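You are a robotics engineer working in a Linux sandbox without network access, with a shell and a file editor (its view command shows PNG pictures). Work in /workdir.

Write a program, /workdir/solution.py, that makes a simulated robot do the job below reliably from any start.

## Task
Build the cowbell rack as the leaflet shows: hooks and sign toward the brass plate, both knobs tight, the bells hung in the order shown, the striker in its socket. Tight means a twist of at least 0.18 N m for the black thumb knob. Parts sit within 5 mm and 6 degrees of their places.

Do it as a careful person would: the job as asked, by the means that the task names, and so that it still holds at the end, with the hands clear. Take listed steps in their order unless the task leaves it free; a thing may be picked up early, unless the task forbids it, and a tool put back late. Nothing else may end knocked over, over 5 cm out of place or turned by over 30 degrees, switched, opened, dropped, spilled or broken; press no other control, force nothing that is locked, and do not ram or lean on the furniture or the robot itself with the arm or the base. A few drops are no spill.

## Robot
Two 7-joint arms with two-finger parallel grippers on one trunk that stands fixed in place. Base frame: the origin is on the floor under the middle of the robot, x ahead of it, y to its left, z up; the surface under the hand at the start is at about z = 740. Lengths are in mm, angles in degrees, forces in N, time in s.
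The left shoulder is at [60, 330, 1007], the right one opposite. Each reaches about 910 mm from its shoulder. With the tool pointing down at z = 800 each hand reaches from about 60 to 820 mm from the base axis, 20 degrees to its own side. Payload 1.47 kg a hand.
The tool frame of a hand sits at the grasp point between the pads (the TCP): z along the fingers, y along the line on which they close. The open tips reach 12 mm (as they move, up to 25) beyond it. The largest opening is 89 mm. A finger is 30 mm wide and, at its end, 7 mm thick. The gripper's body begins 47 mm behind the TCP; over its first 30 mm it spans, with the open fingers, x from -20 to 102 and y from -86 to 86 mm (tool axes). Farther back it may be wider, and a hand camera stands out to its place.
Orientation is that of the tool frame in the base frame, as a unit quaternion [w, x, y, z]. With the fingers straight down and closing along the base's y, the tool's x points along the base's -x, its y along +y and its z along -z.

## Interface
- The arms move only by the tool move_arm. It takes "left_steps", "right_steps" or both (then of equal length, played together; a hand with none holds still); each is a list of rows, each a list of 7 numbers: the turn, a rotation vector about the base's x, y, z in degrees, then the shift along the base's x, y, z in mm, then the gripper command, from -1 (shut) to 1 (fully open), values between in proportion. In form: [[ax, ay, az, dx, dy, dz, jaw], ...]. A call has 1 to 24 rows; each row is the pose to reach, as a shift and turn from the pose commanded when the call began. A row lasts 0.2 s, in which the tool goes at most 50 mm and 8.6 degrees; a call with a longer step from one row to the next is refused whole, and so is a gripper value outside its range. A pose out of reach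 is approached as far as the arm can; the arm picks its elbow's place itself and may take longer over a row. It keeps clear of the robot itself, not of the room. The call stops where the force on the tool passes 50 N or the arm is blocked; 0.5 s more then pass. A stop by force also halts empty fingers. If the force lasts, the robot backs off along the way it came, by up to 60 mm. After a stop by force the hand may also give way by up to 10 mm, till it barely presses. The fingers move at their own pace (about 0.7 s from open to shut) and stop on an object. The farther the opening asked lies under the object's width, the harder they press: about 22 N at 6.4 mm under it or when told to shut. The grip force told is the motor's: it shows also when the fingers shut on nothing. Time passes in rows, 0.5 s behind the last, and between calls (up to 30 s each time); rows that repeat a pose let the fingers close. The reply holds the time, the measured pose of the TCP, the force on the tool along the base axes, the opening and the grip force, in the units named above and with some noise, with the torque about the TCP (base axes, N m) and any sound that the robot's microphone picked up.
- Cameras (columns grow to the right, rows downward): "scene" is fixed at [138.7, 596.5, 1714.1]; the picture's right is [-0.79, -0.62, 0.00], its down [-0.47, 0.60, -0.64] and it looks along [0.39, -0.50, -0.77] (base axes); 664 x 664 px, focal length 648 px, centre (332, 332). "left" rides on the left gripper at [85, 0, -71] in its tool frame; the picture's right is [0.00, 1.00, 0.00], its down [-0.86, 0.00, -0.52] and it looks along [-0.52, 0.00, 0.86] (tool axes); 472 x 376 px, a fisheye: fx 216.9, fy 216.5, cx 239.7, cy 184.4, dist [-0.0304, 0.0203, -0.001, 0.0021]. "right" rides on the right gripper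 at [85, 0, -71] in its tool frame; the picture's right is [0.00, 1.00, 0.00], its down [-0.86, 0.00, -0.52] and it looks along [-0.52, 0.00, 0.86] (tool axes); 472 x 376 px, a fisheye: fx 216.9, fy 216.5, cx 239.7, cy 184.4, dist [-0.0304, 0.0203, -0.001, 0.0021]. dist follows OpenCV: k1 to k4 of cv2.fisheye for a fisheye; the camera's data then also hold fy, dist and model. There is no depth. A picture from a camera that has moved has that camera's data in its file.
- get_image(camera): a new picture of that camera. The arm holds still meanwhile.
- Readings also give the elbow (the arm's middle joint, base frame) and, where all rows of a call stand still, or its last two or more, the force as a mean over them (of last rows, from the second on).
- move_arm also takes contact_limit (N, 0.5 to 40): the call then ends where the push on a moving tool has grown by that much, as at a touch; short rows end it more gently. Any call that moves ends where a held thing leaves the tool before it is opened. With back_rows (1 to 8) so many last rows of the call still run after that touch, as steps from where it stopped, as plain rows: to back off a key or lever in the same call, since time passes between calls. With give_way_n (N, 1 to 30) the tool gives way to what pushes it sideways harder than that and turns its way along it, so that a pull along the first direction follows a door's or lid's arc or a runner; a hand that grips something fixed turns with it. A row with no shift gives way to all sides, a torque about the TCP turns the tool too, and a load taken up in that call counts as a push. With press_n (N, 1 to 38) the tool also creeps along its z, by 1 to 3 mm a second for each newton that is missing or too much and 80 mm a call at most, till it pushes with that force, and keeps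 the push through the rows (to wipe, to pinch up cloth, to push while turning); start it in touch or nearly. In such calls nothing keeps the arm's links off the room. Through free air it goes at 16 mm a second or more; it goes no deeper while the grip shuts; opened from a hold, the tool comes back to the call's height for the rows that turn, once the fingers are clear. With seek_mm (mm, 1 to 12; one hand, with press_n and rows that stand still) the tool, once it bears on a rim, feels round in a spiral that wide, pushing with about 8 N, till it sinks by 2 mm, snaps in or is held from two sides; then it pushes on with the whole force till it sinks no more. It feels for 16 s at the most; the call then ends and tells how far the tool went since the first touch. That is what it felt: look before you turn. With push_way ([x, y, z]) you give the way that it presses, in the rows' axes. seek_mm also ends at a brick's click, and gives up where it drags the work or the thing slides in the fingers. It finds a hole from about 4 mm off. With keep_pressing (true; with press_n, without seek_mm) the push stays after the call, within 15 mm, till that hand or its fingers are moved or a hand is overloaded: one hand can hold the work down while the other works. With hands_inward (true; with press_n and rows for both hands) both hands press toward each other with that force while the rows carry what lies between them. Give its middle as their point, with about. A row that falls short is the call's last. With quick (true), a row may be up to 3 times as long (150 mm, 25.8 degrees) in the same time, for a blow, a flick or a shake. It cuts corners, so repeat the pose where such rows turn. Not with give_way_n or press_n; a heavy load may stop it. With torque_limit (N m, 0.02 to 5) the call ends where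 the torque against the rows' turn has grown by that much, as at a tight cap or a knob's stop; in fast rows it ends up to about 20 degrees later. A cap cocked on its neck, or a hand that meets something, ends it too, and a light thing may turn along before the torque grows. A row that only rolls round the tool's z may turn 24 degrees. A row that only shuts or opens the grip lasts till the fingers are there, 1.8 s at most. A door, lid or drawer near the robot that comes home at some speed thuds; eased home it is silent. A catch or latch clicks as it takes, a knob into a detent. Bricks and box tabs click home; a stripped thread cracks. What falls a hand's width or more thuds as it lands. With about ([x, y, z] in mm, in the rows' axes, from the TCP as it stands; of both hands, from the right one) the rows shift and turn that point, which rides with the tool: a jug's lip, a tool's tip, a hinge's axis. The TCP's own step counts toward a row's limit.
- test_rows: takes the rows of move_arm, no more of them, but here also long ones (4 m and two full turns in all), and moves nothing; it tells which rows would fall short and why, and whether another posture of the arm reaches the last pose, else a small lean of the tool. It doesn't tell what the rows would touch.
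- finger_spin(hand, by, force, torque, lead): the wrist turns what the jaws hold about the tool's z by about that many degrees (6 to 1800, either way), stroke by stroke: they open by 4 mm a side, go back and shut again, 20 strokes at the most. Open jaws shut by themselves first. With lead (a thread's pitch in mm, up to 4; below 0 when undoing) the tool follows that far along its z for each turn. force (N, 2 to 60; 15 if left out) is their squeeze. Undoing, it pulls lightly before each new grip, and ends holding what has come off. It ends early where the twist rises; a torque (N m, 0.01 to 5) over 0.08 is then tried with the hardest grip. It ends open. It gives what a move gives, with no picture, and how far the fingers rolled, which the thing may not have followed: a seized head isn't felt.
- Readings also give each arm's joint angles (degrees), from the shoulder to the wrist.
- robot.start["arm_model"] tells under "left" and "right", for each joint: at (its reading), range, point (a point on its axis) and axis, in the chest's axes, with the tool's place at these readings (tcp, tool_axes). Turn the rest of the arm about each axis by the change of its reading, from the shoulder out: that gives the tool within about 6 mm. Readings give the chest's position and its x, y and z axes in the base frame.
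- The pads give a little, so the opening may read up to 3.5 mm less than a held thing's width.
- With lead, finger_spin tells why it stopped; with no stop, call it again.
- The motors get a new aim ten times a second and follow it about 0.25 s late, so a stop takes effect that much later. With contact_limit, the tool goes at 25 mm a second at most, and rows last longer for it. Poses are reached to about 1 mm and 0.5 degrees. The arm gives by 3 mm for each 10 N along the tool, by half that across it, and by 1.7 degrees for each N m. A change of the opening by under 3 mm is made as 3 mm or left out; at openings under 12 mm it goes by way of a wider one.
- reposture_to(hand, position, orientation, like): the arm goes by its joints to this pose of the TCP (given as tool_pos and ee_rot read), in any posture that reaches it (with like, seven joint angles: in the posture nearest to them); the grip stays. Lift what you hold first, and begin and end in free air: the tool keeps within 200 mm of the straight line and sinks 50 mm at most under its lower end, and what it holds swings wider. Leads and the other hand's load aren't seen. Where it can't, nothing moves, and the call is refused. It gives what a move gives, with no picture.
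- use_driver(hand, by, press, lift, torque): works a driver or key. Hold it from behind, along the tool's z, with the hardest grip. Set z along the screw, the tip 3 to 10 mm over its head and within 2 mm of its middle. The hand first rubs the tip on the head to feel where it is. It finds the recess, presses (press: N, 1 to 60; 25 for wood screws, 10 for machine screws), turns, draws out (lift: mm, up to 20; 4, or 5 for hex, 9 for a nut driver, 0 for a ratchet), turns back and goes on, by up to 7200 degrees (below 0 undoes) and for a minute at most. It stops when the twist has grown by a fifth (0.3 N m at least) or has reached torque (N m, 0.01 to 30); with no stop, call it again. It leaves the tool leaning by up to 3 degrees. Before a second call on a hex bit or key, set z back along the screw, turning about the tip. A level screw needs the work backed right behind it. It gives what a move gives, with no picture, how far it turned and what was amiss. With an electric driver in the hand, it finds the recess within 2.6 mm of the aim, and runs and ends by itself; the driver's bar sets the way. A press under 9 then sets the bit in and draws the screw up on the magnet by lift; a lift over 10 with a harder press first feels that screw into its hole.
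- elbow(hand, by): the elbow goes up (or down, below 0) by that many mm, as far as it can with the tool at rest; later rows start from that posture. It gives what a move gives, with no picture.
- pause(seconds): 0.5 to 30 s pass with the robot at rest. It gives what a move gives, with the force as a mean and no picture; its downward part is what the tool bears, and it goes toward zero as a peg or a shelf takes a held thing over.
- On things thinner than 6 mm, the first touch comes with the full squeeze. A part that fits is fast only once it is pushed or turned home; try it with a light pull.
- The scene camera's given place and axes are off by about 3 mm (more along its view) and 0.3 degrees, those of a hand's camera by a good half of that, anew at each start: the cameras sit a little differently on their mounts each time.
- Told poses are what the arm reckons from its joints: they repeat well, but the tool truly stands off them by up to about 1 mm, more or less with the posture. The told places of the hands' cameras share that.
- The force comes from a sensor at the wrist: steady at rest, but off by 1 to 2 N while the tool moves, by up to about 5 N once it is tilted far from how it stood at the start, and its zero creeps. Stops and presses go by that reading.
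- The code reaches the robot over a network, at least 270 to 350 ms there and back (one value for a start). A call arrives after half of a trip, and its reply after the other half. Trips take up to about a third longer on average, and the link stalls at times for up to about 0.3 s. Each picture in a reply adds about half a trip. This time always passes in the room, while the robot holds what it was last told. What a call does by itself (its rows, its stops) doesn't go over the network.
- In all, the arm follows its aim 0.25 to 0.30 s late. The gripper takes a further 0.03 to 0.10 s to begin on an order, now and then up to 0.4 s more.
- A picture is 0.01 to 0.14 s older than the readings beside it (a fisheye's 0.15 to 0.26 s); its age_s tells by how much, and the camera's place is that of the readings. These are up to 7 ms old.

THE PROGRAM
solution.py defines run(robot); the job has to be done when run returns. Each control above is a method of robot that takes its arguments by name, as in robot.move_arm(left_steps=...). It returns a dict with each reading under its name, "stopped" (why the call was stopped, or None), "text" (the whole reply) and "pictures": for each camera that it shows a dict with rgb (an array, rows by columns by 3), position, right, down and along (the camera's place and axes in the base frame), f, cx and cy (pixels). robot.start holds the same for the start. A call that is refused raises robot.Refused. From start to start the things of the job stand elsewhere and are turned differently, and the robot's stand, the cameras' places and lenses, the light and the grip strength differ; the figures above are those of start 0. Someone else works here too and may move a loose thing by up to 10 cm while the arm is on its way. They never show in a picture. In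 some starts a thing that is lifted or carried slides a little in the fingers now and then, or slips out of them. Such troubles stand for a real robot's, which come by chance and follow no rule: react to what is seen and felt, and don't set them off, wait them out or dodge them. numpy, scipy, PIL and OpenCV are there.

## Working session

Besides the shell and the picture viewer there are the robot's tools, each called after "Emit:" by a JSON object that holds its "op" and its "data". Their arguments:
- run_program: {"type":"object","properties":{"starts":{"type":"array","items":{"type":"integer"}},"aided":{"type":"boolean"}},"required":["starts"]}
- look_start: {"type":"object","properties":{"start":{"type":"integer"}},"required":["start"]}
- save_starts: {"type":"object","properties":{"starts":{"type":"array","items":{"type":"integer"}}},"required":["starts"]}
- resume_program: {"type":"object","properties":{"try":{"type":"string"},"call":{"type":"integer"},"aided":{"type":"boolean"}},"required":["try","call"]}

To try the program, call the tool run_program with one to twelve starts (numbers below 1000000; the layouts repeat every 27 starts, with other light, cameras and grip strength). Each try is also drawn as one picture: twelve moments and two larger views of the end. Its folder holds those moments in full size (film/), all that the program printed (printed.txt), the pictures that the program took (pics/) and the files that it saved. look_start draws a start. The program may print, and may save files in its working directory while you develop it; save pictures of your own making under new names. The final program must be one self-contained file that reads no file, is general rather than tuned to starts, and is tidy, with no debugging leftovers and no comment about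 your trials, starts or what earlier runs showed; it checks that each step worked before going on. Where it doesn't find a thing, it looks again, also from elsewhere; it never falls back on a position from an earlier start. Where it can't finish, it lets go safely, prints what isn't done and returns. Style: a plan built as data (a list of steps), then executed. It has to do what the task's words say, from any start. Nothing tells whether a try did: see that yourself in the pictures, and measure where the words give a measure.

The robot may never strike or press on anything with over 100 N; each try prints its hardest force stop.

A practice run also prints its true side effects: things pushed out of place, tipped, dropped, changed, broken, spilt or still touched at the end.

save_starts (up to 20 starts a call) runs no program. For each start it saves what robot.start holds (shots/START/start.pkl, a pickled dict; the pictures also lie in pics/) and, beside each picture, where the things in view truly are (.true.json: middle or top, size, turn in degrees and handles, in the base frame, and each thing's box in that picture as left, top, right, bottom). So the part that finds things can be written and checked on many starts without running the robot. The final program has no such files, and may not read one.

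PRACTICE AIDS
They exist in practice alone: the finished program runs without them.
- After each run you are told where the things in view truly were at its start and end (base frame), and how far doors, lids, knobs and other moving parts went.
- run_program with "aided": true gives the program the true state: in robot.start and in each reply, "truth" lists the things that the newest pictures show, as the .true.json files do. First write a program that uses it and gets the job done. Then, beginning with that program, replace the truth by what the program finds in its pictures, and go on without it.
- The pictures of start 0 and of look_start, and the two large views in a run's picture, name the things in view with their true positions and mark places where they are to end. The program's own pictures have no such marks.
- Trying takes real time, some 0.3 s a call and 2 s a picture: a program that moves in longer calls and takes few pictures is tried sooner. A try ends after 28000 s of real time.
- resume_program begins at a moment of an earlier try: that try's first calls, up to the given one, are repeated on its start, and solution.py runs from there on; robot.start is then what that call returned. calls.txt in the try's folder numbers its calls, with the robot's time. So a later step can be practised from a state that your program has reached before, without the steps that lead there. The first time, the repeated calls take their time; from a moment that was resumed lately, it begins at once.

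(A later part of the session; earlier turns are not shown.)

```bash
cd /workdir && wc -l src/*.py dev/*.py && cat src/00_head.py src/10_geometry.py src/20_shapes.py src/30_robot.py
```

```text
    25 src/00_head.py
    73 src/10_geometry.py
   246 src/20_shapes.py
   130 src/30_robot.py
   232 src/40_vision.py
   112 src/45_search.py
   232 src/50_planning.py
    69 src/55_sliding.py
    95 src/60_arms.py
   338 src/70_job.py
    40 src/80_plan.py
    12 src/90_run.py
    44 dev/data.py
    89 dev/dims.py
    73 dev/fitter.py
    62 dev/geo.py
    41 dev/hand0.py
    82 dev/mock.py
    37 dev/models0.py
    16 dev/mont.py
    41 dev/quick.py
    87 dev/shapes.py
    10 dev/showfit.py
  1626 dev/sol.py
     7 dev/t_cls.py
    12 dev/t_col.py
     8 dev/t_dbg.py
     4 dev/t_lay.py
     7 dev/t_lf.py
     8 dev/t_reach.py
    18 dev/t_search.py
    11 dev/t_slide.py
    18 dev/t_tones.py
    22 dev/util.py
    60 dev/wrap.py
  3987 total
"""Builds the cowbell rack.

Every part has a solid model. The hand cameras find the parts by colour and measure them by their edges; a planner
picks the hand, the grasp and the way; PLAN, near the end of the file, lists the steps. Lengths are in mm, angles
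in degrees, and a pose is a 4 x 4 matrix.
"""
from contextlib import suppress
from dataclasses import dataclass, replace
from functools import cached_property, lru_cache
from itertools import product

import cv2
import numpy as np
from scipy.sparse.csgraph import dijkstra
from scipy.spatial import ConvexHull
from scipy.spatial.transform import Rotation

TABLE = 740.0
UP = np.array([0.0, 0.0, 1.0])
HANDS = ('left', 'right')
SIDE = {'left': 1, 'right': -1}


class Trouble(Exception):
    """A step went wrong; it may work when tried again."""
# ---------------------------------------------------------------------------------------------------- geometry

def turn(vector):
    """Rotation matrix of a rotation vector, or of many."""
    return Rotation.from_rotvec(np.array(vector, float), degrees=True).as_matrix()


def turn_of(matrix):
    """Rotation vector of a rotation matrix or a pose, or of many."""
    return Rotation.from_matrix(matrix[..., :3, :3]).as_rotvec(degrees=True)


def pose(at=(0, 0, 0), axes=np.eye(3)):
    at = np.asarray(at, float)
    result = np.zeros(np.broadcast_shapes(at.shape[:-1], axes.shape[:-2]) + (4, 4))
    result[..., :3, :3], result[..., :3, 3], result[..., 3, 3] = axes, at, 1
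    return result


def standing(x, y, z, yaw=0.0):
    return pose((x, y, z), turn((0, 0, yaw)))


def inverse(frame):
    return pose(-frame[:3, :3].T @ frame[:3, 3], frame[:3, :3].T)


def carry(frame, points):
    """Points given in a frame, in the frame's parent."""
    return np.asarray(points, float) @ frame[:3, :3].T + frame[:3, 3]


def shifted(frame, by):
    return pose(frame[..., :3, 3] + by, frame[..., :3, :3])


def length(vectors, axis=-1):
    return np.linalg.norm(vectors, axis=axis)


def unit(vectors):
    return np.asarray(vectors, float) / np.maximum(length(vectors), 1e-9)[..., None]


def dot(a, b):
    return np.sum(a * b, -1)


def angle_between(a, b):
    return np.degrees(np.arctan2(length(np.cross(a, b)), dot(a, b)))


def swing(a, b):
    """The least rotation that takes one direction to another, as a rotation vector."""
    return unit(np.cross(a, b)) * angle_between(a, b)[..., None]


def bearing(vectors):
    return np.degrees(np.arctan2(vectors[..., 1], vectors[..., 0]))


def wrap(angle):
    return (angle + 180) % 360 - 180


def gap(a, b):
    """Distance and angle between two poses."""
    return length(a[:3, 3] - b[:3, 3]), length(turn_of(a[:3, :3] @ b[:3, :3].T))


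def inside(bounds, points):
    """How far the points lie inside a rectangle, given by its least and its greatest x and y."""
    return np.minimum(points[..., :2] - bounds[0], bounds[1] - points[..., :2]).min(-1)
# ---------------------------------------------------------------------------------------------------- solid models

def ring(half_x, half_y, z, at=(0, 0), bevel=0.0):
    """A level rectangle, with cut corners if bevelled."""
    a, b = half_x, half_y
    corners = [(a, b - bevel), (a - bevel, b), (bevel - a, b), (-a, b - bevel)] if bevel else [(a, b), (-a, b)]
    corners += [(-x, -y) for x, y in corners]
    return np.array([(at[0] + x, at[1] + y, z) for x, y in corners], float)


def circle(centre, radius, axis=UP, sides=16):
    axis = unit(axis)
    across = unit(np.cross((0, 1, 0) if abs(axis[2]) > 0.9 else UP, axis))
    angles = np.arange(sides)[:, None] * 2 * np.pi / sides
    return centre + radius * (np.cos(angles) * across + np.sin(angles) * np.cross(axis, across))


def box(colour, half_x, half_y, low, high, at=(0, 0)):
    return colour, ring(half_x, half_y, low, at), ring(half_x, half_y, high, at)


def rod(colour, a, b, radius, end_radius=None, sides=16):
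    axis = np.subtract(b, a)
    return colour, circle(a, radius, axis, sides), circle(b, end_radius or radius, axis, sides)


def spindle(colour, *profile):
    """Solids turned about z, from (z, radius) pairs."""
    return [rod(colour, (0, 0, low), (0, 0, high), a, b, 20) for (low, a), (high, b) in zip(profile, profile[1:])]


class Shape:
    """Convex solids, each a colour and two rings that it is spanned between, and outlines drawn on their tops.

    The first solid is the main one; its middle is the core.
    """

    def __init__(self, solids, marks=(), front=None):
        self.solids, self.marks, self.front = solids, marks, front
        self.corners = np.vstack([np.vstack(rings) for _, *rings in solids])
        self.middle = (self.corners.min(0) + self.corners.max(0)) / 2
        self.radius = length(self.corners - self.middle).max()
        self.core = np.vstack(solids[0][1:]).mean(0)
        self.faces = []
        for _, low, high in solids:
            next_low, next_high = np.roll(low, -1, 0), np.roll(high, -1, 0)
            normals = unit(np.vstack([np.cross(next_high - low, high - next_low),
                                      np.cross(low, next_low).sum(0), np.cross(high, next_high).sum(0)]))
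            spots = np.vstack([(low + next_high) / 2, low[0], high[0]])
            normals *= np.sign(dot(normals, spots - (low + high).mean(0) / 2))[:, None]
            self.faces.append(np.c_[normals, dot(normals, spots)])
        self.planes = np.vstack(self.faces)
        self.first_plane = np.cumsum([0] + [len(faces) for faces in self.faces[:-1]])

    def distance(self, points):
        """About how far the points lie outside."""
        heights = points @ self.planes[:, :3].T - self.planes[:, 3]
        return np.maximum.reduceat(heights, self.first_plane, 1).min(1)

    def hides(self, eye, points, margin=0.0):
        """Which points the shape, grown by the margin, hides from the eye; all in its own frame."""
        rays, hidden = points - eye, np.zeros(len(points), bool)
        nearest = np.clip(rays @ (self.middle - eye) / dot(rays, rays), 0, 1)[:, None] * rays + eye
        close = length(nearest - self.middle) < self.radius + 2 * abs(margin)
        rate = rays[close] @ self.planes[:, :3].T
        crossing = (self.planes[:, 3] + margin - self.planes[:, :3] @ eye) / np.where(rate == 0, 1e-12, rate)
        enter = np.maximum.reduceat(np.where(rate < 0, crossing, 0), self.first_plane, 1)
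        leave = np.minimum.reduceat(np.where(rate >= 0, crossing, 1), self.first_plane, 1)
        hidden[close] = np.any(np.maximum(enter, 0) < np.minimum(leave, 1), 1)
        return hidden

    @cached_property
    def parts(self):
        """For each of its colours, the shape of the solids that show it."""
        return {colour: Shape([solid for solid in self.solids if colour in (solid[0], self.front)])
                for colour in {self.front, *(solid[0] for solid in self.solids)} - {None}}

    @cached_property
    def boxes(self):
        """The frames and half sizes of boxes round the solids."""
        frames, halves = [], []
        for (_, *rings), faces in zip(self.solids, self.faces):
            z = faces[-1, :3]
            y = unit(np.cross(z, (1, 0, 0) if abs(z[0]) < 0.9 else UP))
            axes = np.c_[np.cross(y, z), y, z]
            corners = np.vstack(rings) @ axes
            frames.append(pose(axes @ (corners.max(0) + corners.min(0)) / 2, axes))
            halves.append(np.ptp(corners, axis=0) / 2)
        return np.array(frames), np.array(halves)

    @cached_property
    def edges(self):
        """Points along the edges: place, step to the next, the normals on both sides, and if it is a crease."""
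        lines = []
        for (_, low, high), faces in zip(self.solids, self.faces):
            normals = faces[:, :3]
            for i in range(len(low)):
                lines += [(low[i - 1], low[i], normals[:-2][i - 1], normals[-2]),
                          (high[i - 1], high[i], normals[:-2][i - 1], normals[-1]),
                          (low[i], high[i], normals[:-2][i - 1], normals[i])]
        creased = [a @ b < 0.68 for _, _, a, b in lines]
        for outline in self.marks:
            lines += [(a, b, UP, UP) for a, b in zip(outline, np.roll(outline, -1, 0))]
            creased += [True] * len(outline)
        start, end, first, second = (np.array(column) for column in zip(*lines))
        counts = np.ceil(length(end - start) / np.clip(self.radius / 30, 2, 5)).astype(int)
        line = np.repeat(np.arange(len(lines)), counts)
        steps = ((end - start) / counts[:, None])[line]
        places = start[line] + steps * np.concatenate([np.arange(n) + 0.5 for n in counts])[:, None]
        return places, steps, first[line], second[line], np.array(creased)[line]

    @cached_property
    def skin(self):
        """Points spread over the surface, in no order: place, normal and the colour's layer."""
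        random, samples = np.random.default_rng(0), []
        hulls = [ConvexHull(np.vstack(rings)) for _, *rings in self.solids]
        for (colour, *_), hull in zip(self.solids, hulls):
            a, b, c = triangles = hull.points[hull.simplices.T]
            areas = length(np.cross(b - a, c - a))
            count = int(10 + (200 + 2 * self.radius) * hull.area / sum(other.area for other in hulls)) if colour else 0
            chosen = np.searchsorted(np.cumsum(areas) / areas.sum(), (np.arange(count) + 0.5) / count)
            places = np.einsum('nk,knj->nj', random.dirichlet((2, 2, 2), count), triangles[:, chosen])
            for place, normal in zip(places, hull.equations[chosen, :3]):
                samples.append((place, normal, self.front if self.front and normal[1] < -0.9 else colour))
        places, normals, colours = (np.array(column) for column in zip(*samples))
        outer = random.permutation(np.flatnonzero(self.distance(places + 0.3 * normals) > 0))
        return places[outer], normals[outer], np.array([LAYER[colour] for colour in colours[outer]])


@dataclass(eq=False)
class Pinch:
    """A place where a part can be held: its middle, the axis that the jaws close on, and the width there."""
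    centre: tuple
    axis: int
    width: float
    cost: float = 0.0
    taper: float = 0.0

    @property
    def opening(self):
        return round(self.width + 18)


@dataclass(eq=False)
class Kind:
    """A kind of thing that looks the same `folds` times round its z.

    It stands upright or lies on a side named in `downs`, and may be put down in the first `stands` of these ways.
    """
    shape: Shape
    folds: int = 1
    downs: tuple = ()
    pinches: tuple = ()
    stands: int = 1

    @cached_property
    def twins(self):
        return pose(axes=turn(np.outer(np.arange(self.folds), UP) * 360 / self.folds))

    @cached_property
    def rests(self):
        """Its poses on a level surface at z = 0, with its core over the origin; upright first."""
        rests = []
        for down in ((0, 0, -1), *self.downs):
            axes = turn((180, 0, 0) if down[2] == 1 else swing(unit(down), -UP))
            x, y, _ = axes @ self.shape.core
            rests.append(pose((-x, -y, -(self.shape.corners @ axes[2]).min()), axes))
        return rests

    def twin_near(self, frame, other):
        """Of the poses that look like this one, the one that is turned most like the other."""
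        twins = frame @ self.twins
        return twins[np.argmax(np.einsum('nij,ij->n', twins[:, :3, :3], other[:3, :3]))]


PLATE, SOCKET_TOP, POST_HEIGHT, BEAM_HEIGHT, SLOT_TOP = 20.0, 50.0, 150.0, 18.0, 27.0
PLATE_BOUNDS = np.array([(-195, -62), (195, 62)])
POST_X, POST_Y = 168.0, 22.3
STRIKER_AT = (173.1, -43.8)
HOOKS_X, HOOK_TIP_Y, HOOK_Z = (-111.0, -37.0, 37.0, 111.0), -54.5, 9.0
ROUND = 24


def base_kind():
    sockets = [(x, POST_Y) for x in (-POST_X, POST_X)]
    solids = [box('slate', 195, 62, 0, 19.2), box('yellow', 45, 8, 19.2, 20.4, (0, -52)),
              rod('black', (*STRIKER_AT, 19.2), (*STRIKER_AT, 48), 11)]
    solids += [box('black', 15.3, 15.3, 19.2, SOCKET_TOP, at) for at in sockets]
    return Kind(Shape(solids, [ring(13.1, 13.1, SOCKET_TOP, at) for at in sockets] + [circle((*STRIKER_AT, 48), 8.2)]))


def beam_kind():
    solids = [box('wood', 190, 14, 0, BEAM_HEIGHT), box('wood', 76.1, 12, BEAM_HEIGHT, SLOT_TOP)]
    for x in HOOKS_X:
        solids += [rod('yellow', (x, -14, HOOK_Z), (x, -23.2, HOOK_Z), 5, sides=10),
                   rod('yellow', (x, -23.2, HOOK_Z), (x, HOOK_TIP_Y, HOOK_Z), 2.5, sides=10),
                   rod('yellow', (x, HOOK_TIP_Y, HOOK_Z), (x, HOOK_TIP_Y, 16), 2.5, sides=10)]
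    marks = [ring(71.2, 7.5, SLOT_TOP)] + [circle((x, 0, BEAM_HEIGHT), 3.7, sides=10) for x in (-POST_X, POST_X)]
    return Kind(Shape(solids, marks), 1, ((0, 1, 0), (0, 0, 1)), (Pinch((0, 0, 10), 1, 28),))


def bell_kind(colour, mouth, shoulder, top):
    """A cowbell, from the half sizes of its mouth and its shoulder and the height of its loop."""
    body = top - 27.5
    solids = [(colour, ring(*mouth, 0, bevel=5.1), ring(*shoulder, body, bevel=4.1))]
    for side in (-1, 1):
        roof = [np.array([(x, -5, z), (x, 5, z), (x, 5, z - 2.2), (x, -5, z - 2.2)])
                for x, z in ((side * 13.3, top - 7.8), (0, top))]
        solids += [box(colour, 1.1, 5, body, top - 8.8, (side * 12.2, 0)), (colour, *roof)]
    slopes = np.subtract(mouth, shoulder) / body
    pinches = [Pinch((0, 0, top - 15), 0, 26.6)]
    pinches += [Pinch((0, 0, body - 16), axis, 2 * mouth[axis], 80, 2 * slopes[axis] * body) for axis in (0, 1)]
    return Kind(Shape(solids), 2, ((0, 1, slopes[1]), (1, 0, slopes[0])), pinches)


def leaflet_kind():
    slope = pose((0, -96, 8), turn((-30, 0, 0)))
    board = ('paper', *(carry(slope, ring(210, 1.5, z, (0, 1.5))) for z in (0, 297)))
    return Kind(Shape([board, box('paper', 210, 96, 0, 3)]))


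POST = Kind(Shape([box('wood', 11, 11, 0, POST_HEIGHT), rod(None, (0, 0, POST_HEIGHT), (0, 0, 177), 3, sides=10)]),
            4, ((1, 0, 0),), (Pinch((0, 0, 128), 1, 22), Pinch((0, 0, 95), 1, 22, 20)))
KNOB = Kind(Shape(spindle('black', (0, 14), (16, 14), (22, 7.8))),
            ROUND, ((1, 0, 0), (0, 0, 1)), (Pinch((0, 0, 9), 1, 28),), 3)
KINDS = {
    'leaflet': leaflet_kind(),
    'base': base_kind(),
    'holder': Kind(Shape([box('wood', 90, 30, 0, 12), rod('wood', (0, 0, 12), (0, 0, 38), 10),
                          *(box('wood', 16.8, 16.8, 12, 38, (x, 0)) for x in (-60, 60))]), 2),
    'beam': beam_kind(),
    'first post': POST,
    'second post': POST,
    'striker': Kind(Shape([rod('wood', (0, 0, 0), (0, 0, 84), 6, sides=12),
                           *spindle('red', (84, 8), (89, 11.5), (101, 11.5), (106, 7))]),
                    ROUND, ((1, 0, -0.06),), (Pinch((0, 0, 95), 1, 23), Pinch((0, 0, 62), 1, 12, 40))),
    'sign': Kind(Shape([box('wood', 70, 6, 0, 50)], front='white'), 1, ((1, 0, 0), (-1, 0, 0), (0, 1, 0), (0, -1, 0)),
                 (Pinch((0, 0, 34), 1, 12), *(Pinch((x, 0, 34), 1, 12, 30) for x in (-30, 30)),
                  *(Pinch((x, 0, 25), 2, 50, 40) for x in (-30, 30))), 3),
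    'red bell': bell_kind('red', (31, 21.2), (22.6, 14), 83),
    'yellow bell': bell_kind('yellow', (27.7, 19), (20.2, 12.5), 76.6),
    'green bell': bell_kind('green', (24.3, 16.5), (17.6, 10.8), 70.8),
    'white bell': bell_kind('white', (21.5, 14.7), (16, 9.8), 65.7),
    'first knob': KNOB,
    'second knob': KNOB,
}
# ---------------------------------------------------------------------------------------------------- robot model

UPPER_ARM, FOREARM, FOREARM_BEND, WRIST_BACK, WRIST_OFFSET = 297.7, 351.2, 12.75, 247.0, 76.0
STRETCH, MOST_ROLL, MOST_LEAN, FULL_OPENING = 636.0, 150.0, 61.0, 88.9
CAMERA = pose((85, 0, -70.5), np.array([[0, -0.856, -0.517], [1, 0, 0], [0, -0.517, 0.856]]))


def shoulder(hand):
    return np.array([60.0, 330.0 * SIDE[hand], 1007.0])


def fingertip(opening):
    """How far the fingers reach beyond the TCP."""
    return 25 - 13 * (opening / FULL_OPENING) ** 2


def tool_axes(yaw, lean=(0, 0, 0)):
    """The fingers down and the camera's side toward the yaw, then leaned by a level rotation vector."""
    return turn(lean) @ turn(np.multiply.outer(yaw, UP)) @ np.diag([1.0, -1.0, -1.0])


def stance_of(hand, tool):
    """A pose of the tool as x, y, z, yaw and lean; the yaw counts on from where the wrist is untwisted."""
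    lean = swing(-UP, tool[:3, 2])
    wound = bearing(tool[:3, 3] - shoulder(hand)) + Postures(hand, tool[None]).roll[0]
    return np.r_[tool[:3, 3], wound + wrap(bearing(turn(-lean) @ tool[:3, 0]) - wound), lean[:2]]


def tools_at(stances):
    return pose(stances[..., :3], tool_axes(stances[..., 3], stances[..., [4, 5, 5]] * (1, 1, 0)))


def backed(tools, by):
    """Poses of the tool, drawn back along the fingers."""
    return shifted(tools, -tools[..., :3, 2] * np.asarray(by)[..., None])


@lru_cache(maxsize=None)
def gripper(opening, shut=None):
    """The hand's shape in the tool's frame; with `shut`, all that its fingers sweep in closing to that width."""
    inner, outer, tip = (shut or opening) / 2, opening / 2, fingertip(shut or opening)
    spans = [((-24, 28), (-52, 52), (-78, -45)), ((-39, 39), (-52, 52), (-180, -78)),
             ((-59, -39), (-18, 18), (-124, -76)), ((70, 110), (-17, 17), (-102, -60)), ((39, 70), (-8, 8), (-128, -92))]
    for side in (-1, 1):
        spans += [((-15.5, 15.5), (side * inner, side * (outer + 12)), (tip - 40, tip)),
                  ((-15, 15), (side * inner, side * (outer + 30)), (tip - 54, tip - 40)),
                  ((-15, 15), (side * inner, side * min(87, outer + 52)), (-82, tip - 54))]
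    return Shape([box('black', np.ptp(x) / 2, np.ptp(y) / 2, *z, (np.mean(x), np.mean(y))) for x, y, z in spans])


@lru_cache(maxsize=None)
def fingers(opening):
    """The fingers' shape as their own camera sees them."""
    solids, inner, tip = [], opening / 2, fingertip(opening)
    for side in (-1, 1):
        solids += [box('black', 15, 5.5, tip - 42, tip, (0, side * (inner + 5))),
                   ('black', ring(15, 11, tip - 34, (0, side * (inner + 11))),
                    ring(16, 32, tip - 64, (0, side * (inner + 28))))]
    return Shape(solids)


class Postures:
    """How an arm stands, with its elbow up, at many poses of its tool."""

    def __init__(self, hand, tools):
        self.tools, x, z = tools, tools[:, :3, 0], tools[:, :3, 2]
        back = tools[:, :3, 3] - WRIST_BACK * z - shoulder(hand)
        forearm = unit(unit(back * (1, 1, 0)) - 0.2 * UP)
        for _ in range(4):
            self.outward = unit(forearm - dot(forearm, z)[:, None] * z)
            wrist = back - WRIST_OFFSET * self.outward
            span, level = length(wrist), unit(wrist * (1, 1, 0))
            bend = np.arccos(np.clip((span ** 2 + FOREARM ** 2 - UPPER_ARM ** 2) / (2 * span * FOREARM), -1, 1))
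            slope = (np.arcsin(wrist[:, 2] / span) - bend)[:, None]
            forearm = level * np.cos(slope - np.radians(FOREARM_BEND)) + UP * np.sin(slope - np.radians(FOREARM_BEND))
        self.wrist, self.along = wrist + shoulder(hand), level * np.cos(slope) + UP * np.sin(slope)
        self.roll = np.degrees(np.arctan2(dot(np.cross(x, self.outward), z), dot(x, self.outward)))
        self.span, self.lean, self.pitch = span, angle_between(z, -UP), angle_between(forearm, z)
        self.nearness = length(wrist[:, :2])

    def slack(self):
        """How far each posture is inside the arm's limits, in mm or degrees; below zero outside."""
        return np.min([STRETCH - self.span, self.nearness - 130, self.tools[:, 0, 3] - 240,
                       MOST_ROLL - abs(self.roll), self.pitch - 14, MOST_LEAN - self.lean], 0)

    def strain(self):
        """What the postures cost: an upright tool and an arm that is neither stretched nor twisted are best."""
        return self.lean + 0.015 * self.lean ** 2 + 0.1 * abs(self.roll) + np.maximum(self.span - 590, 0) * 0.7

    def boxes(self, shape, held=None):
        """The boxes of the wrist, the forearm, the hand's shape and a held thing's boxes, in the base frame."""
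        z, across = self.tools[:, :3, 2], unit(np.cross(UP, self.along))
        wrist = pose(self.wrist + 38 * self.outward + 12 * z,
                     np.stack([self.outward, np.cross(z, self.outward), z], -1))
        forearm = pose(self.wrist - self.along * 160, np.stack([self.along, across, np.cross(self.along, across)], -1))
        frames, halves = (np.concatenate(both) for both in zip(shape.boxes, held)) if held else shape.boxes
        return (np.concatenate([wrist[:, None], forearm[:, None], self.tools[:, None] @ frames], 1),
                np.vstack([(80, 62, 56), (200, 70, 50), halves]))


def clearance(moving, fixed, enough=25.0):
    """For each of many sets of boxes, about how far it is from the fixed boxes; `enough` at most."""
    (frames, halves), (others, other_halves) = moving, fixed
    centres = frames[:, :, :3, 3].reshape(-1, 3)
    reach = np.tile(length(halves), len(frames)) + enough
    result = np.full(len(frames), float(enough))
    pairs = [np.flatnonzero(np.all(abs((centres - other[:3, 3]) @ other[:3, :3]) - half < reach[:, None], 1))
             for other, half in zip(others, other_halves)]
    i, j = np.concatenate(pairs), np.repeat(np.arange(len(others)), [len(p) for p in pairs])
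    a, b, first, second = halves[i % len(halves)], other_halves[j], frames.reshape(-1, 4, 4)[i, :3], others[j, :3]
    axes = first[:, :, :3].transpose(0, 2, 1) @ second[:, :, :3]
    apart = np.einsum('nij,ni->nj', first[:, :, :3], second[:, :, 3] - first[:, :, 3])
    spread = abs(axes)
    room = np.maximum((abs(apart) - a - np.einsum('nij,nj->ni', spread, b)).max(1),
                      (abs(np.einsum('nij,ni->nj', axes, apart)) - b - np.einsum('nij,ni->nj', spread, a)).max(1))
    i, a, b, axes, apart, spread, room = (values[room < enough] for values in (i, a, b, axes, apart, spread, room))
    p, q = [1, 2, 0], [2, 0, 1]
    crossed = (abs(apart[:, q, None] * axes[:, p] - apart[:, p, None] * axes[:, q])
               - a[:, p, None] * spread[:, q] - a[:, q, None] * spread[:, p]
               - b[:, None, p] * spread[:, :, q] - b[:, None, q] * spread[:, :, p])
    sines = np.sqrt(np.maximum(1 - axes ** 2, 1e-9))
    crossed = np.where(sines > 0.05, crossed / sines, -np.inf).max((1, 2), initial=-np.inf)
    np.minimum.at(result, i // len(halves), np.maximum(room, crossed))
    return result


def boxes_of(placed):
    """The boxes of several (shape, pose) pairs."""
    return (np.concatenate([frame @ shape.boxes[0] for shape, frame in placed]),
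            np.concatenate([shape.boxes[1] for shape, _ in placed]))
```

```bash
cd /workdir && cat src/40_vision.py src/45_search.py
```

```text
# ---------------------------------------------------------------------------------------------------- vision

# Colours against the table's: the means and spreads of log(red / green), log(blue / green) and log(brightness).
COLOURS = {
    'table': [((0, 0, 0), (0.05, 0.045, 0.14)), ((0.04, -0.05, -0.25), (0.06, 0.06, 0.3))],
    'slate': [((0.15, 0.21, -0.13), (0.05, 0.05, 0.13)), ((0.17, 0.17, -0.3), (0.09, 0.08, 0.33))],
    'black': [((0.09, 0.1, -1.4), (0.12, 0.12, 0.45)), ((0.14, 0.1, -0.75), (0.1, 0.09, 0.22))],
    'white': [((0.13, 0.11, 0.5), (0.06, 0.055, 0.17)), ((0.23, 0.03, 0.27), (0.055, 0.06, 0.2))],
    'wood': [((0.56, -0.6, -0.66), (0.09, 0.17, 0.38)), ((0.45, -0.36, -0.2), (0.07, 0.09, 0.27)),
             ((0.36, -0.16, 0.12), (0.06, 0.09, 0.36))],
    'yellow': [((0.5, -2, -0.6), (0.1, 0.4, 0.25)), ((0.4, -0.95, -0.05), (0.08, 0.35, 0.27)),
               ((0.3, -0.36, 0.4), (0.07, 0.14, 0.2))],
    'red': [((2, -0.3, -1.3), (0.35, 0.25, 0.3)), ((1.1, 0, -0.45), (0.35, 0.16, 0.4))],
    'green': [((-1.35, -0.54, -1.1), (0.42, 0.16, 0.33)), ((-0.5, -0.22, -0.3), (0.22, 0.14, 0.4))],
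}
LAYER = {colour: layer for layer, colour in enumerate([*COLOURS, 'paper'])}
ALIKE = np.float32([[1 if seen == sought or (seen, sought) == ('white', 'paper')
                     else 0.95 if sought == 'paper' and seen != 'table'
                     else 0.6 * ({seen, sought} in ({'slate', 'black'}, {'wood', 'yellow'}))
                     for sought in LAYER] for seen in COLOURS])
CONTRAST = np.array([[0.33, 0.34, 0.33], [0.8, -0.8, 0], [0.35, 0.35, -0.7]], np.float32)

# How far a fit may shift (mm) and turn (degrees) a thing, along and about the axes of its anchor.
RESTING = (5, 5, 0.5, 0.1, 0.1, 5)
STANDING = (4, 4, 0.7, 1.5, 1.5, 3)
LEVEL = (2, 2, 0.8, 0.3, 0.3, 0.6)
LOOSE = (5, 5, 5, 8, 8, 8)
PINCHED = (4, 0.25, 4, 0.25, 6, 0.25)


def twist(values):
    return pose(values[..., :3], turn(values[..., 3:6]))


@dataclass(eq=False)
class Guess:
    """Where a thing is thought to be, and how far off that may be; the anchor is level at its middle if not given."""
    name: str
    frame: np.ndarray
    freedom: tuple = RESTING
    anchor: np.ndarray = None

    def __post_init__(self):
        self.shape = KINDS[self.name].shape
        if self.anchor is None:
            self.anchor = pose(carry(self.frame, self.shape.middle))

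    def moved(self, values):
        return self.anchor @ twist(values) @ inverse(self.anchor) @ self.frame


class Mount:
    """How a camera truly sits against its told place, and how well that is known."""

    def __init__(self):
        self.error, self.information = np.zeros(6), np.diag(1 / np.array([2, 2, 2, 0.25, 0.25, 0.25]) ** 2)
        self.table_colour = np.array([-0.25, -0.15, 4.8])


class View:
    """A hand camera's picture. `screens` are the robot's own parts in it, as (shape, pose, margin)."""

    def __init__(self, picture, mount, screens):
        self.lens, self.mount, self.screens = picture, mount, screens
        left, _, right = np.linalg.svd(np.array([picture[key] for key in ('right', 'down', 'along')], float).T)
        self.told = pose(picture['position'], left @ right)
        rgb = np.asarray(picture['rgb'], np.float32)
        self.image = cv2.GaussianBlur(rgb @ CONTRAST.T, (0, 0), 0.6)
        rows, columns = np.indices(rgb.shape[:2])
        x, y = (columns + 0.5 - picture['cx']) / picture['f'], (rows + 0.5 - picture['cy']) / picture['fy']
        angles = np.interp(np.hypot(x, y), self.spread(np.linspace(0, 1.5, 80)), np.linspace(0, 1.5, 80))
        self.rays = np.dstack([unit(np.dstack([x, y])) * np.sin(angles)[..., None], np.cos(angles)])[1::3, 1::3]
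        self.valid = (np.hypot(x, y) < 1.05) & (rows > 2) & (y < 0.555)
        self.clear = self.valid & ~self.covered(screens)
        self.colours = self.classify(np.log(cv2.GaussianBlur(rgb, (0, 0), 0.8) + 10))

    @property
    def frame(self):
        return self.told @ twist(self.mount.error)

    def spread(self, angles):
        return angles * np.polyval([*self.lens['dist'][::-1], 1], angles ** 2)

    def project(self, points, frame):
        local = (points - frame[:3, 3]) @ frame[:3, :3]
        aside = np.maximum(np.hypot(local[..., 0], local[..., 1]), 1e-9)
        scale = self.spread(np.minimum(np.arctan2(aside, local[..., 2]), 1.5)) / aside
        focus, centre = (self.lens['f'], self.lens['fy']), (self.lens['cx'] - 0.5, self.lens['cy'] - 0.5)
        return local[..., :2] * scale[..., None] * focus + centre

    @staticmethod
    def pick(image, pixels, *layers):
        """The image's values at the pixels."""
        column, row = np.moveaxis(np.rint(pixels).astype(int), -1, 0)
        return image[(row.clip(0, image.shape[0] - 1), column.clip(0, image.shape[1] - 1), *layers)]

    def covered(self, screens):
        """Which pixels show one of the shapes."""
        frame = self.frame
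        return self.enlarged(hidden(frame[:3, 3], carry(frame, 3000 * self.rays.reshape(-1, 3)), screens))

    def enlarged(self, values):
        """Values for the rays, which go through every third pixel, as values for all pixels."""
        image = values.reshape(self.rays.shape[:2]).repeat(3, 0).repeat(3, 1)
        return np.pad(image, (0, 2), 'edge')[:self.valid.shape[0], :self.valid.shape[1]]

    def table_spots(self):
        """Where the rays meet the table's plane."""
        rays, eye = self.rays @ self.frame[:3, :3].T, self.frame[:3, 3]
        return eye + rays * (eye[2] - TABLE) / np.maximum(-rays[..., 2:], 1e-3)

    def classify(self, logs):
        """At each pixel, how likely each colour is."""
        tones = np.dstack([logs[..., 0] - logs[..., 1], logs[..., 2] - logs[..., 1], logs.mean(2)])
        spots, samples = self.table_spots(), tones[1::3, 1::3]
        bare = (self.clear[1::3, 1::3] & (abs(spots[..., 0] - 700) < 400) & (abs(spots[..., 1]) < 700)
                & np.all(abs(samples - self.mount.table_colour) < (0.2, 0.3, 1.2), 2) & (samples[..., 0] < -0.08))
        if bare.sum() > 400:
            self.mount.table_colour = np.median(samples[bare], 0)
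        tones = (tones - self.mount.table_colour).astype(np.float32)
        likely = np.dstack([sum(np.exp(-0.5 * np.sum(((tones - mean) / spread) ** 2, 2)) / np.prod(spread)
                                for mean, spread in np.float32(blobs)) for blobs in COLOURS.values()])
        return likely @ ALIKE / (likely.sum(2, keepdims=True) + 0.3)

    def evidence(self, things, table):
        """At each pixel, how much speaks for or against a thing of each colour, besides the known things."""
        unexplained = np.ones(self.clear.shape, np.float32)
        for colour, layer in LAYER.items():
            parts = [(KINDS[name].shape.parts.get(colour), frame, 20 if colour == 'paper' else 3)
                     for name, frame in things.items()]
            unexplained -= self.colours[..., layer] * self.covered([part for part in parts if part[0]])
        telling = self.enlarged(np.where(inside(table, self.table_spots()) > 0, 1, 0.25))
        gains = self.colours * (1 + telling[..., None]) - 1 - self.colours[..., [LAYER['table']]]
        return np.float32(gains * (unexplained.clip(0) * self.clear)[..., None])

    def shows(self, points, frame, screens):
        """The pixels of the points, and which of them can be seen."""
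        pixels = self.project(points, frame)
        seen = self.pick(self.valid, pixels)
        seen[seen] = ~hidden(frame[:3, 3], points[seen], [*self.screens, *screens])
        return pixels, seen

    def edges(self, shape, place, frame, screens, reach):
        """A shape's edge points that show, and the picture's edges near them.

        Gives the points, how a point's shift moves it across its edge in the picture, the offsets and strengths
        of the picture's edges, and each point's weight.
        """
        points, steps, first, second, creased = shape.edges
        rays = carry(inverse(place), frame[:3, 3]) - points
        first, second = dot(rays, first) > 0, dot(rays, second) > 0
        index = np.flatnonzero((first != second) | (creased & first & second))
        pixels, seen = self.shows(carry(place, points[index]), frame, [(shape, place, -0.15), *screens])
        points, steps, pixels = carry(place, points[index[seen]]), steps[index[seen]], pixels[seen]
        if len(points) < 8:
            return None
        slopes = np.stack([self.project(points + 0.1 * axis, frame) - pixels for axis in np.eye(3)], 2) * 10
        along = np.einsum('nij,nj->ni', slopes, steps @ place[:3, :3].T)
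        across = unit(along)[:, ::-1] * (1, -1)
        offsets = np.arange(-reach - 1.5, reach + 1.6, 0.5)
        lines = pixels[:, None] + offsets[:, None] * across[:, None]
        profile = sum(cv2.remap(self.image, np.float32(lines + side * unit(along)[:, None]), None, cv2.INTER_CUBIC,
                                borderMode=cv2.BORDER_REPLICATE) for side in (-1.3, 0, 1.3)) / 3
        change = length(profile[:, 4:] - profile[:, :-4])
        before, here, after = change[:, :-2], change[:, 1:-1], change[:, 2:]
        peak = (here > before) & (here >= after)
        offsets = offsets[3:-3] + peak * 0.25 * (before - after) / np.minimum(before - 2 * here + after, -1e-6)
        contrast = (here / np.sqrt(np.maximum(profile[:, 3:-3, 0] + 30, 20)) / 1.6) ** 3
        strength = peak * contrast / (contrast + 1)
        best = np.argsort(-strength, 1)[:, :4]
        return (points, np.einsum('ni,nij->nj', across, slopes), np.take_along_axis(offsets, best, 1),
                np.take_along_axis(strength, best, 1), np.minimum(length(along) / 3, 1.5))


def hidden(eye, points, screens):
    result = np.zeros(len(points), bool)
    for shape, frame, margin in screens:
        back = inverse(frame)
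        result |= shape.hides(carry(back, eye), carry(back, points), margin)
    return result


def screens_of(things):
    return [(KINDS[name].shape, frame, -0.1) for name, frame in things.items()]


def without(things, *names):
    return {name: frame for name, frame in things.items() if name not in names}


def fit(views, guesses, things, calibrate=False, reach=6):
    """The poses at which the guessed things' edges best meet those in the views; the other things may hide them."""
    mounts = list(dict.fromkeys(view.mount for view in views))
    first_mount = 6 * len(guesses)
    first_view = first_mount + 6 * len(mounts)
    freedom = np.concatenate([guess.freedom for guess in guesses] + [np.full(6 * len(mounts), 1e-3)]
                             + [np.full(3 * len(views), 0.35)])
    prior, values = np.diag(1 / freedom ** 2), np.zeros(len(freedom))
    slots = {mount: first_mount + 6 * i + np.arange(6) for i, mount in enumerate(mounts)}
    for mount in mounts if calibrate else ():
        prior[np.ix_(slots[mount], slots[mount])] = mount.information

    def rates(points, slopes, frame):
        local = slopes @ frame[:3, :3]
        return np.c_[local, np.radians(np.cross(carry(inverse(frame), points), local))]

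    for span, wide, narrow in ((reach, reach / 2, 1.8), (4, 1.5, 1), (3, 1, 0.7), (2, 0.6, 0.5)):
        now = {**things, **{guess.name: guess.moved(values[6 * i:]) for i, guess in enumerate(guesses)}}
        blocks = []
        for (v, view), (i, guess) in product(enumerate(views), enumerate(guesses)):
            own = first_view + 3 * v + np.arange(3)
            frame = view.told @ twist(view.mount.error + values[slots[view.mount]]) @ pose(values[own])
            found = view.edges(guess.shape, now[guess.name], frame, screens_of(without(now, guess.name)), span)
            if found:
                points, slopes, *rest = found
                camera = -rates(points, slopes, frame)
                blocks.append((np.r_[6 * i + np.arange(6), slots[view.mount], own],
                               np.c_[rates(points, slopes, guess.anchor), camera, camera[:, :3]], *rest))
        step = np.zeros(len(values))
        for scatter in np.linspace(wide, narrow, 5):
            information, pull = prior.copy(), -prior @ values
            for columns, rate, offsets, strength, weight in blocks:
                belief = strength * np.exp(-0.5 * ((offsets - (rate @ step[columns])[:, None]) / scatter) ** 2)
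                belief *= weight[:, None] / (belief.sum(1, keepdims=True) + 0.25) / (4 * scatter ** 2)
                information[np.ix_(columns, columns)] += (rate.T * belief.sum(1)) @ rate
                pull[columns] += rate.T @ dot(belief, offsets)
            step = np.linalg.solve(information, pull)
        values += step
    for mount in mounts if calibrate else ():
        mount.error = mount.error + values[slots[mount]]
        mount.information = np.linalg.inv(np.linalg.inv(information)[np.ix_(slots[mount], slots[mount])])
    return [guess.moved(values[6 * i:]) for i, guess in enumerate(guesses)]
SURE, LIKELY = 0.59, 0.45
RANDOM = np.vstack([np.zeros(6), np.random.default_rng(0).normal(size=(1500, 6))])


def agreement(views, name, frame, things):
    """How well the views bear out a thing at this pose, from 0 to 1."""
    shape, screens = KINDS[name].shape, screens_of(without(things, name))
    places, normals, layers = shape.skin
    colour, edge, shown = np.zeros(2), np.zeros(2), 0.0
    for view in views:
        eye = view.frame
        facing = dot(unit(carry(inverse(frame), eye[:3, 3]) - places), normals).clip(0)
        pixels, seen = view.shows(carry(frame, places), eye, [(shape, frame, -0.15), *screens])
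        nearness = min(1.0, 300 / length(eye[:3, 3] - carry(frame, shape.middle))) ** 2
        colour += nearness * np.array([facing * seen @ view.pick(view.colours, pixels, layers), facing @ seen])
        shown += nearness * (facing @ seen) / facing.sum()
        found = view.edges(shape, frame, eye, screens, 2)
        if found:
            offsets, strength, weight = found[2:]
            edge += weight @ (strength * np.exp(-offsets ** 2)).max(1), weight.sum()
    return np.sqrt(colour[0] / (colour[1] + 2) * edge[0] / (edge[1] + 2)) * min(shown / 0.1, 1)


def ranked(views, evidence, shape, frames, count=None):
    """Poses of a shape, those first that the colours in the views speak for most at so many of its points."""
    places, normals, layers = (values[:count] for values in shape.skin)
    scores = np.zeros(len(frames))
    for batch in np.array_split(np.arange(len(frames)), len(frames) * len(places) // 50000 + 1):
        axes = frames[batch, :3, :3].transpose(0, 2, 1)
        points, outward = places @ axes + frames[batch, None, :3, 3], normals @ axes
        for view, gains in zip(views, evidence):
            facing = 0.2 + np.einsum('npi,npi->np', unit(view.frame[:3, 3] - points), outward).clip(0)
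            scores[batch] += dot(facing, view.pick(gains, view.project(points, view.frame), layers))
    return frames[np.argsort(-scores)]


def likeliest(views, evidence, shape, frames):
    """Of many poses of a shape, the three best that are not alike."""
    for count, keep in ((12, len(frames) // 20 + 1000), (60, 300), (None, 100)):
        frames = ranked(views, evidence, shape, frames, count)[:keep]
    chosen, corners = [], np.c_[shape.corners, np.ones(len(shape.corners))]
    while len(frames) and len(chosen) < 3:
        chosen.append(frames[0])
        frames = frames[length((frames - frames[0]) @ corners.T, 1).max(1) > 8 + shape.radius / 10]
    return chosen


def best_fit(views, guesses, things):
    """Of several guesses at one thing, the fitted pose that agrees best with the views, and how well it does."""
    frames = [fit(views, [guess], things, reach=5 + guess.shape.radius // 40)[0] for guess in guesses]
    scores = [agreement(views, guesses[0].name, frame, things) for frame in frames]
    return frames[np.argmax(scores)], max(scores)


def track(views, guess, things, table):
    """Measures a thing that is at or near its guessed pose."""
    others = without(things, guess.name)
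    near = guess.moved(RANDOM * guess.freedom * 2)
    frames = likeliest(views, [view.evidence(others, table) for view in views], guess.shape, near)
    return best_fit(views, [guess, *(replace(guess, frame=frame) for frame in frames)], others)


def search(views, name, things, table):
    """Looks for a thing all over the table and the base, on one side after another."""
    kind, others, best = KINDS[name], without(things, name), (None, -1.0)
    shape, evidence = kind.shape, [view.evidence(others, table) for view in views]
    spacing = np.clip(shape.radius / 16, 4, 12)
    cells = grid(table, spacing)
    if 'base' in others:
        cells[:, 2] += PLATE * (inside(PLATE_BOUNDS, carry(inverse(others['base']), cells)) > 0)
    if 'leaflet' in others:
        cells = cells[inside(((-215, -100), (215, 300)), carry(inverse(others['leaflet']), cells)) < 0]
    for rest in kind.rests:
        points = cells + carry(rest, shape.core)
        gains = sum(view.pick(gains, view.project(points, view.frame))[:, np.unique(shape.skin[2])].max(1)
                    for view, gains in zip(views, evidence))
        spots = cells[np.argsort(-gains)[:900]]
        low, high = (-135, -45) if name == 'leaflet' else (0, 360 / kind.folds if rest is kind.rests[0] else 360)
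        yaws = np.arange(low, high, 115 * spacing / shape.radius)
        frames = pose(spots[:, None], turn(np.outer(yaws, UP))).reshape(-1, 4, 4) @ rest
        guesses = [Guess(name, frame) for frame in likeliest(views, evidence, shape, frames)]
        if name != 'leaflet':
            guesses.append(Guess(name, guesses[0].moved(np.r_[0, 0, 0, 0, 0, 180])))
        for spread in (1, 0.5):
            nudges = RANDOM[:80] * spread * spacing * np.array([1, 1, 0, 0, 0, 60 / shape.radius])
            guesses = [Guess(name, ranked(views, evidence, shape, guess.moved(nudges))[0]) for guess in guesses]
        frame, score = best_fit(views, guesses, others)
        if score > best[1] + 0.03:
            best = frame, score
        if score > SURE + 0.1:
            break
    return best


def grid(bounds, spacing):
    """Points in a rectangle at the table's height."""
    x, y = np.meshgrid(*(np.arange(low, high, spacing) for low, high in np.transpose(bounds)))
    return np.c_[x.ravel(), y.ravel(), np.full(x.size, TABLE)]


def table_bounds(views):
    """The least and the greatest x and y at which the views show the table."""
    cells = grid(((240, -900), (1200, 900)), 5)
    found, sought = np.zeros((2, len(cells)))
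    for view in views:
        pixels = view.project(cells, view.frame)
        seen = view.pick(view.clear, pixels) & (length(cells - view.frame[:3, 3]) < 750)
        found, sought = found + seen * view.pick(view.colours, pixels, LAYER['table']), sought + seen
    bare = cells[found > 0.6 * sought, :2]
    if len(bare) < 5000:
        raise Trouble('the table is not in sight')
    return np.percentile(bare, (0.5, 99.5), 0) + [[-3], [3]]
```

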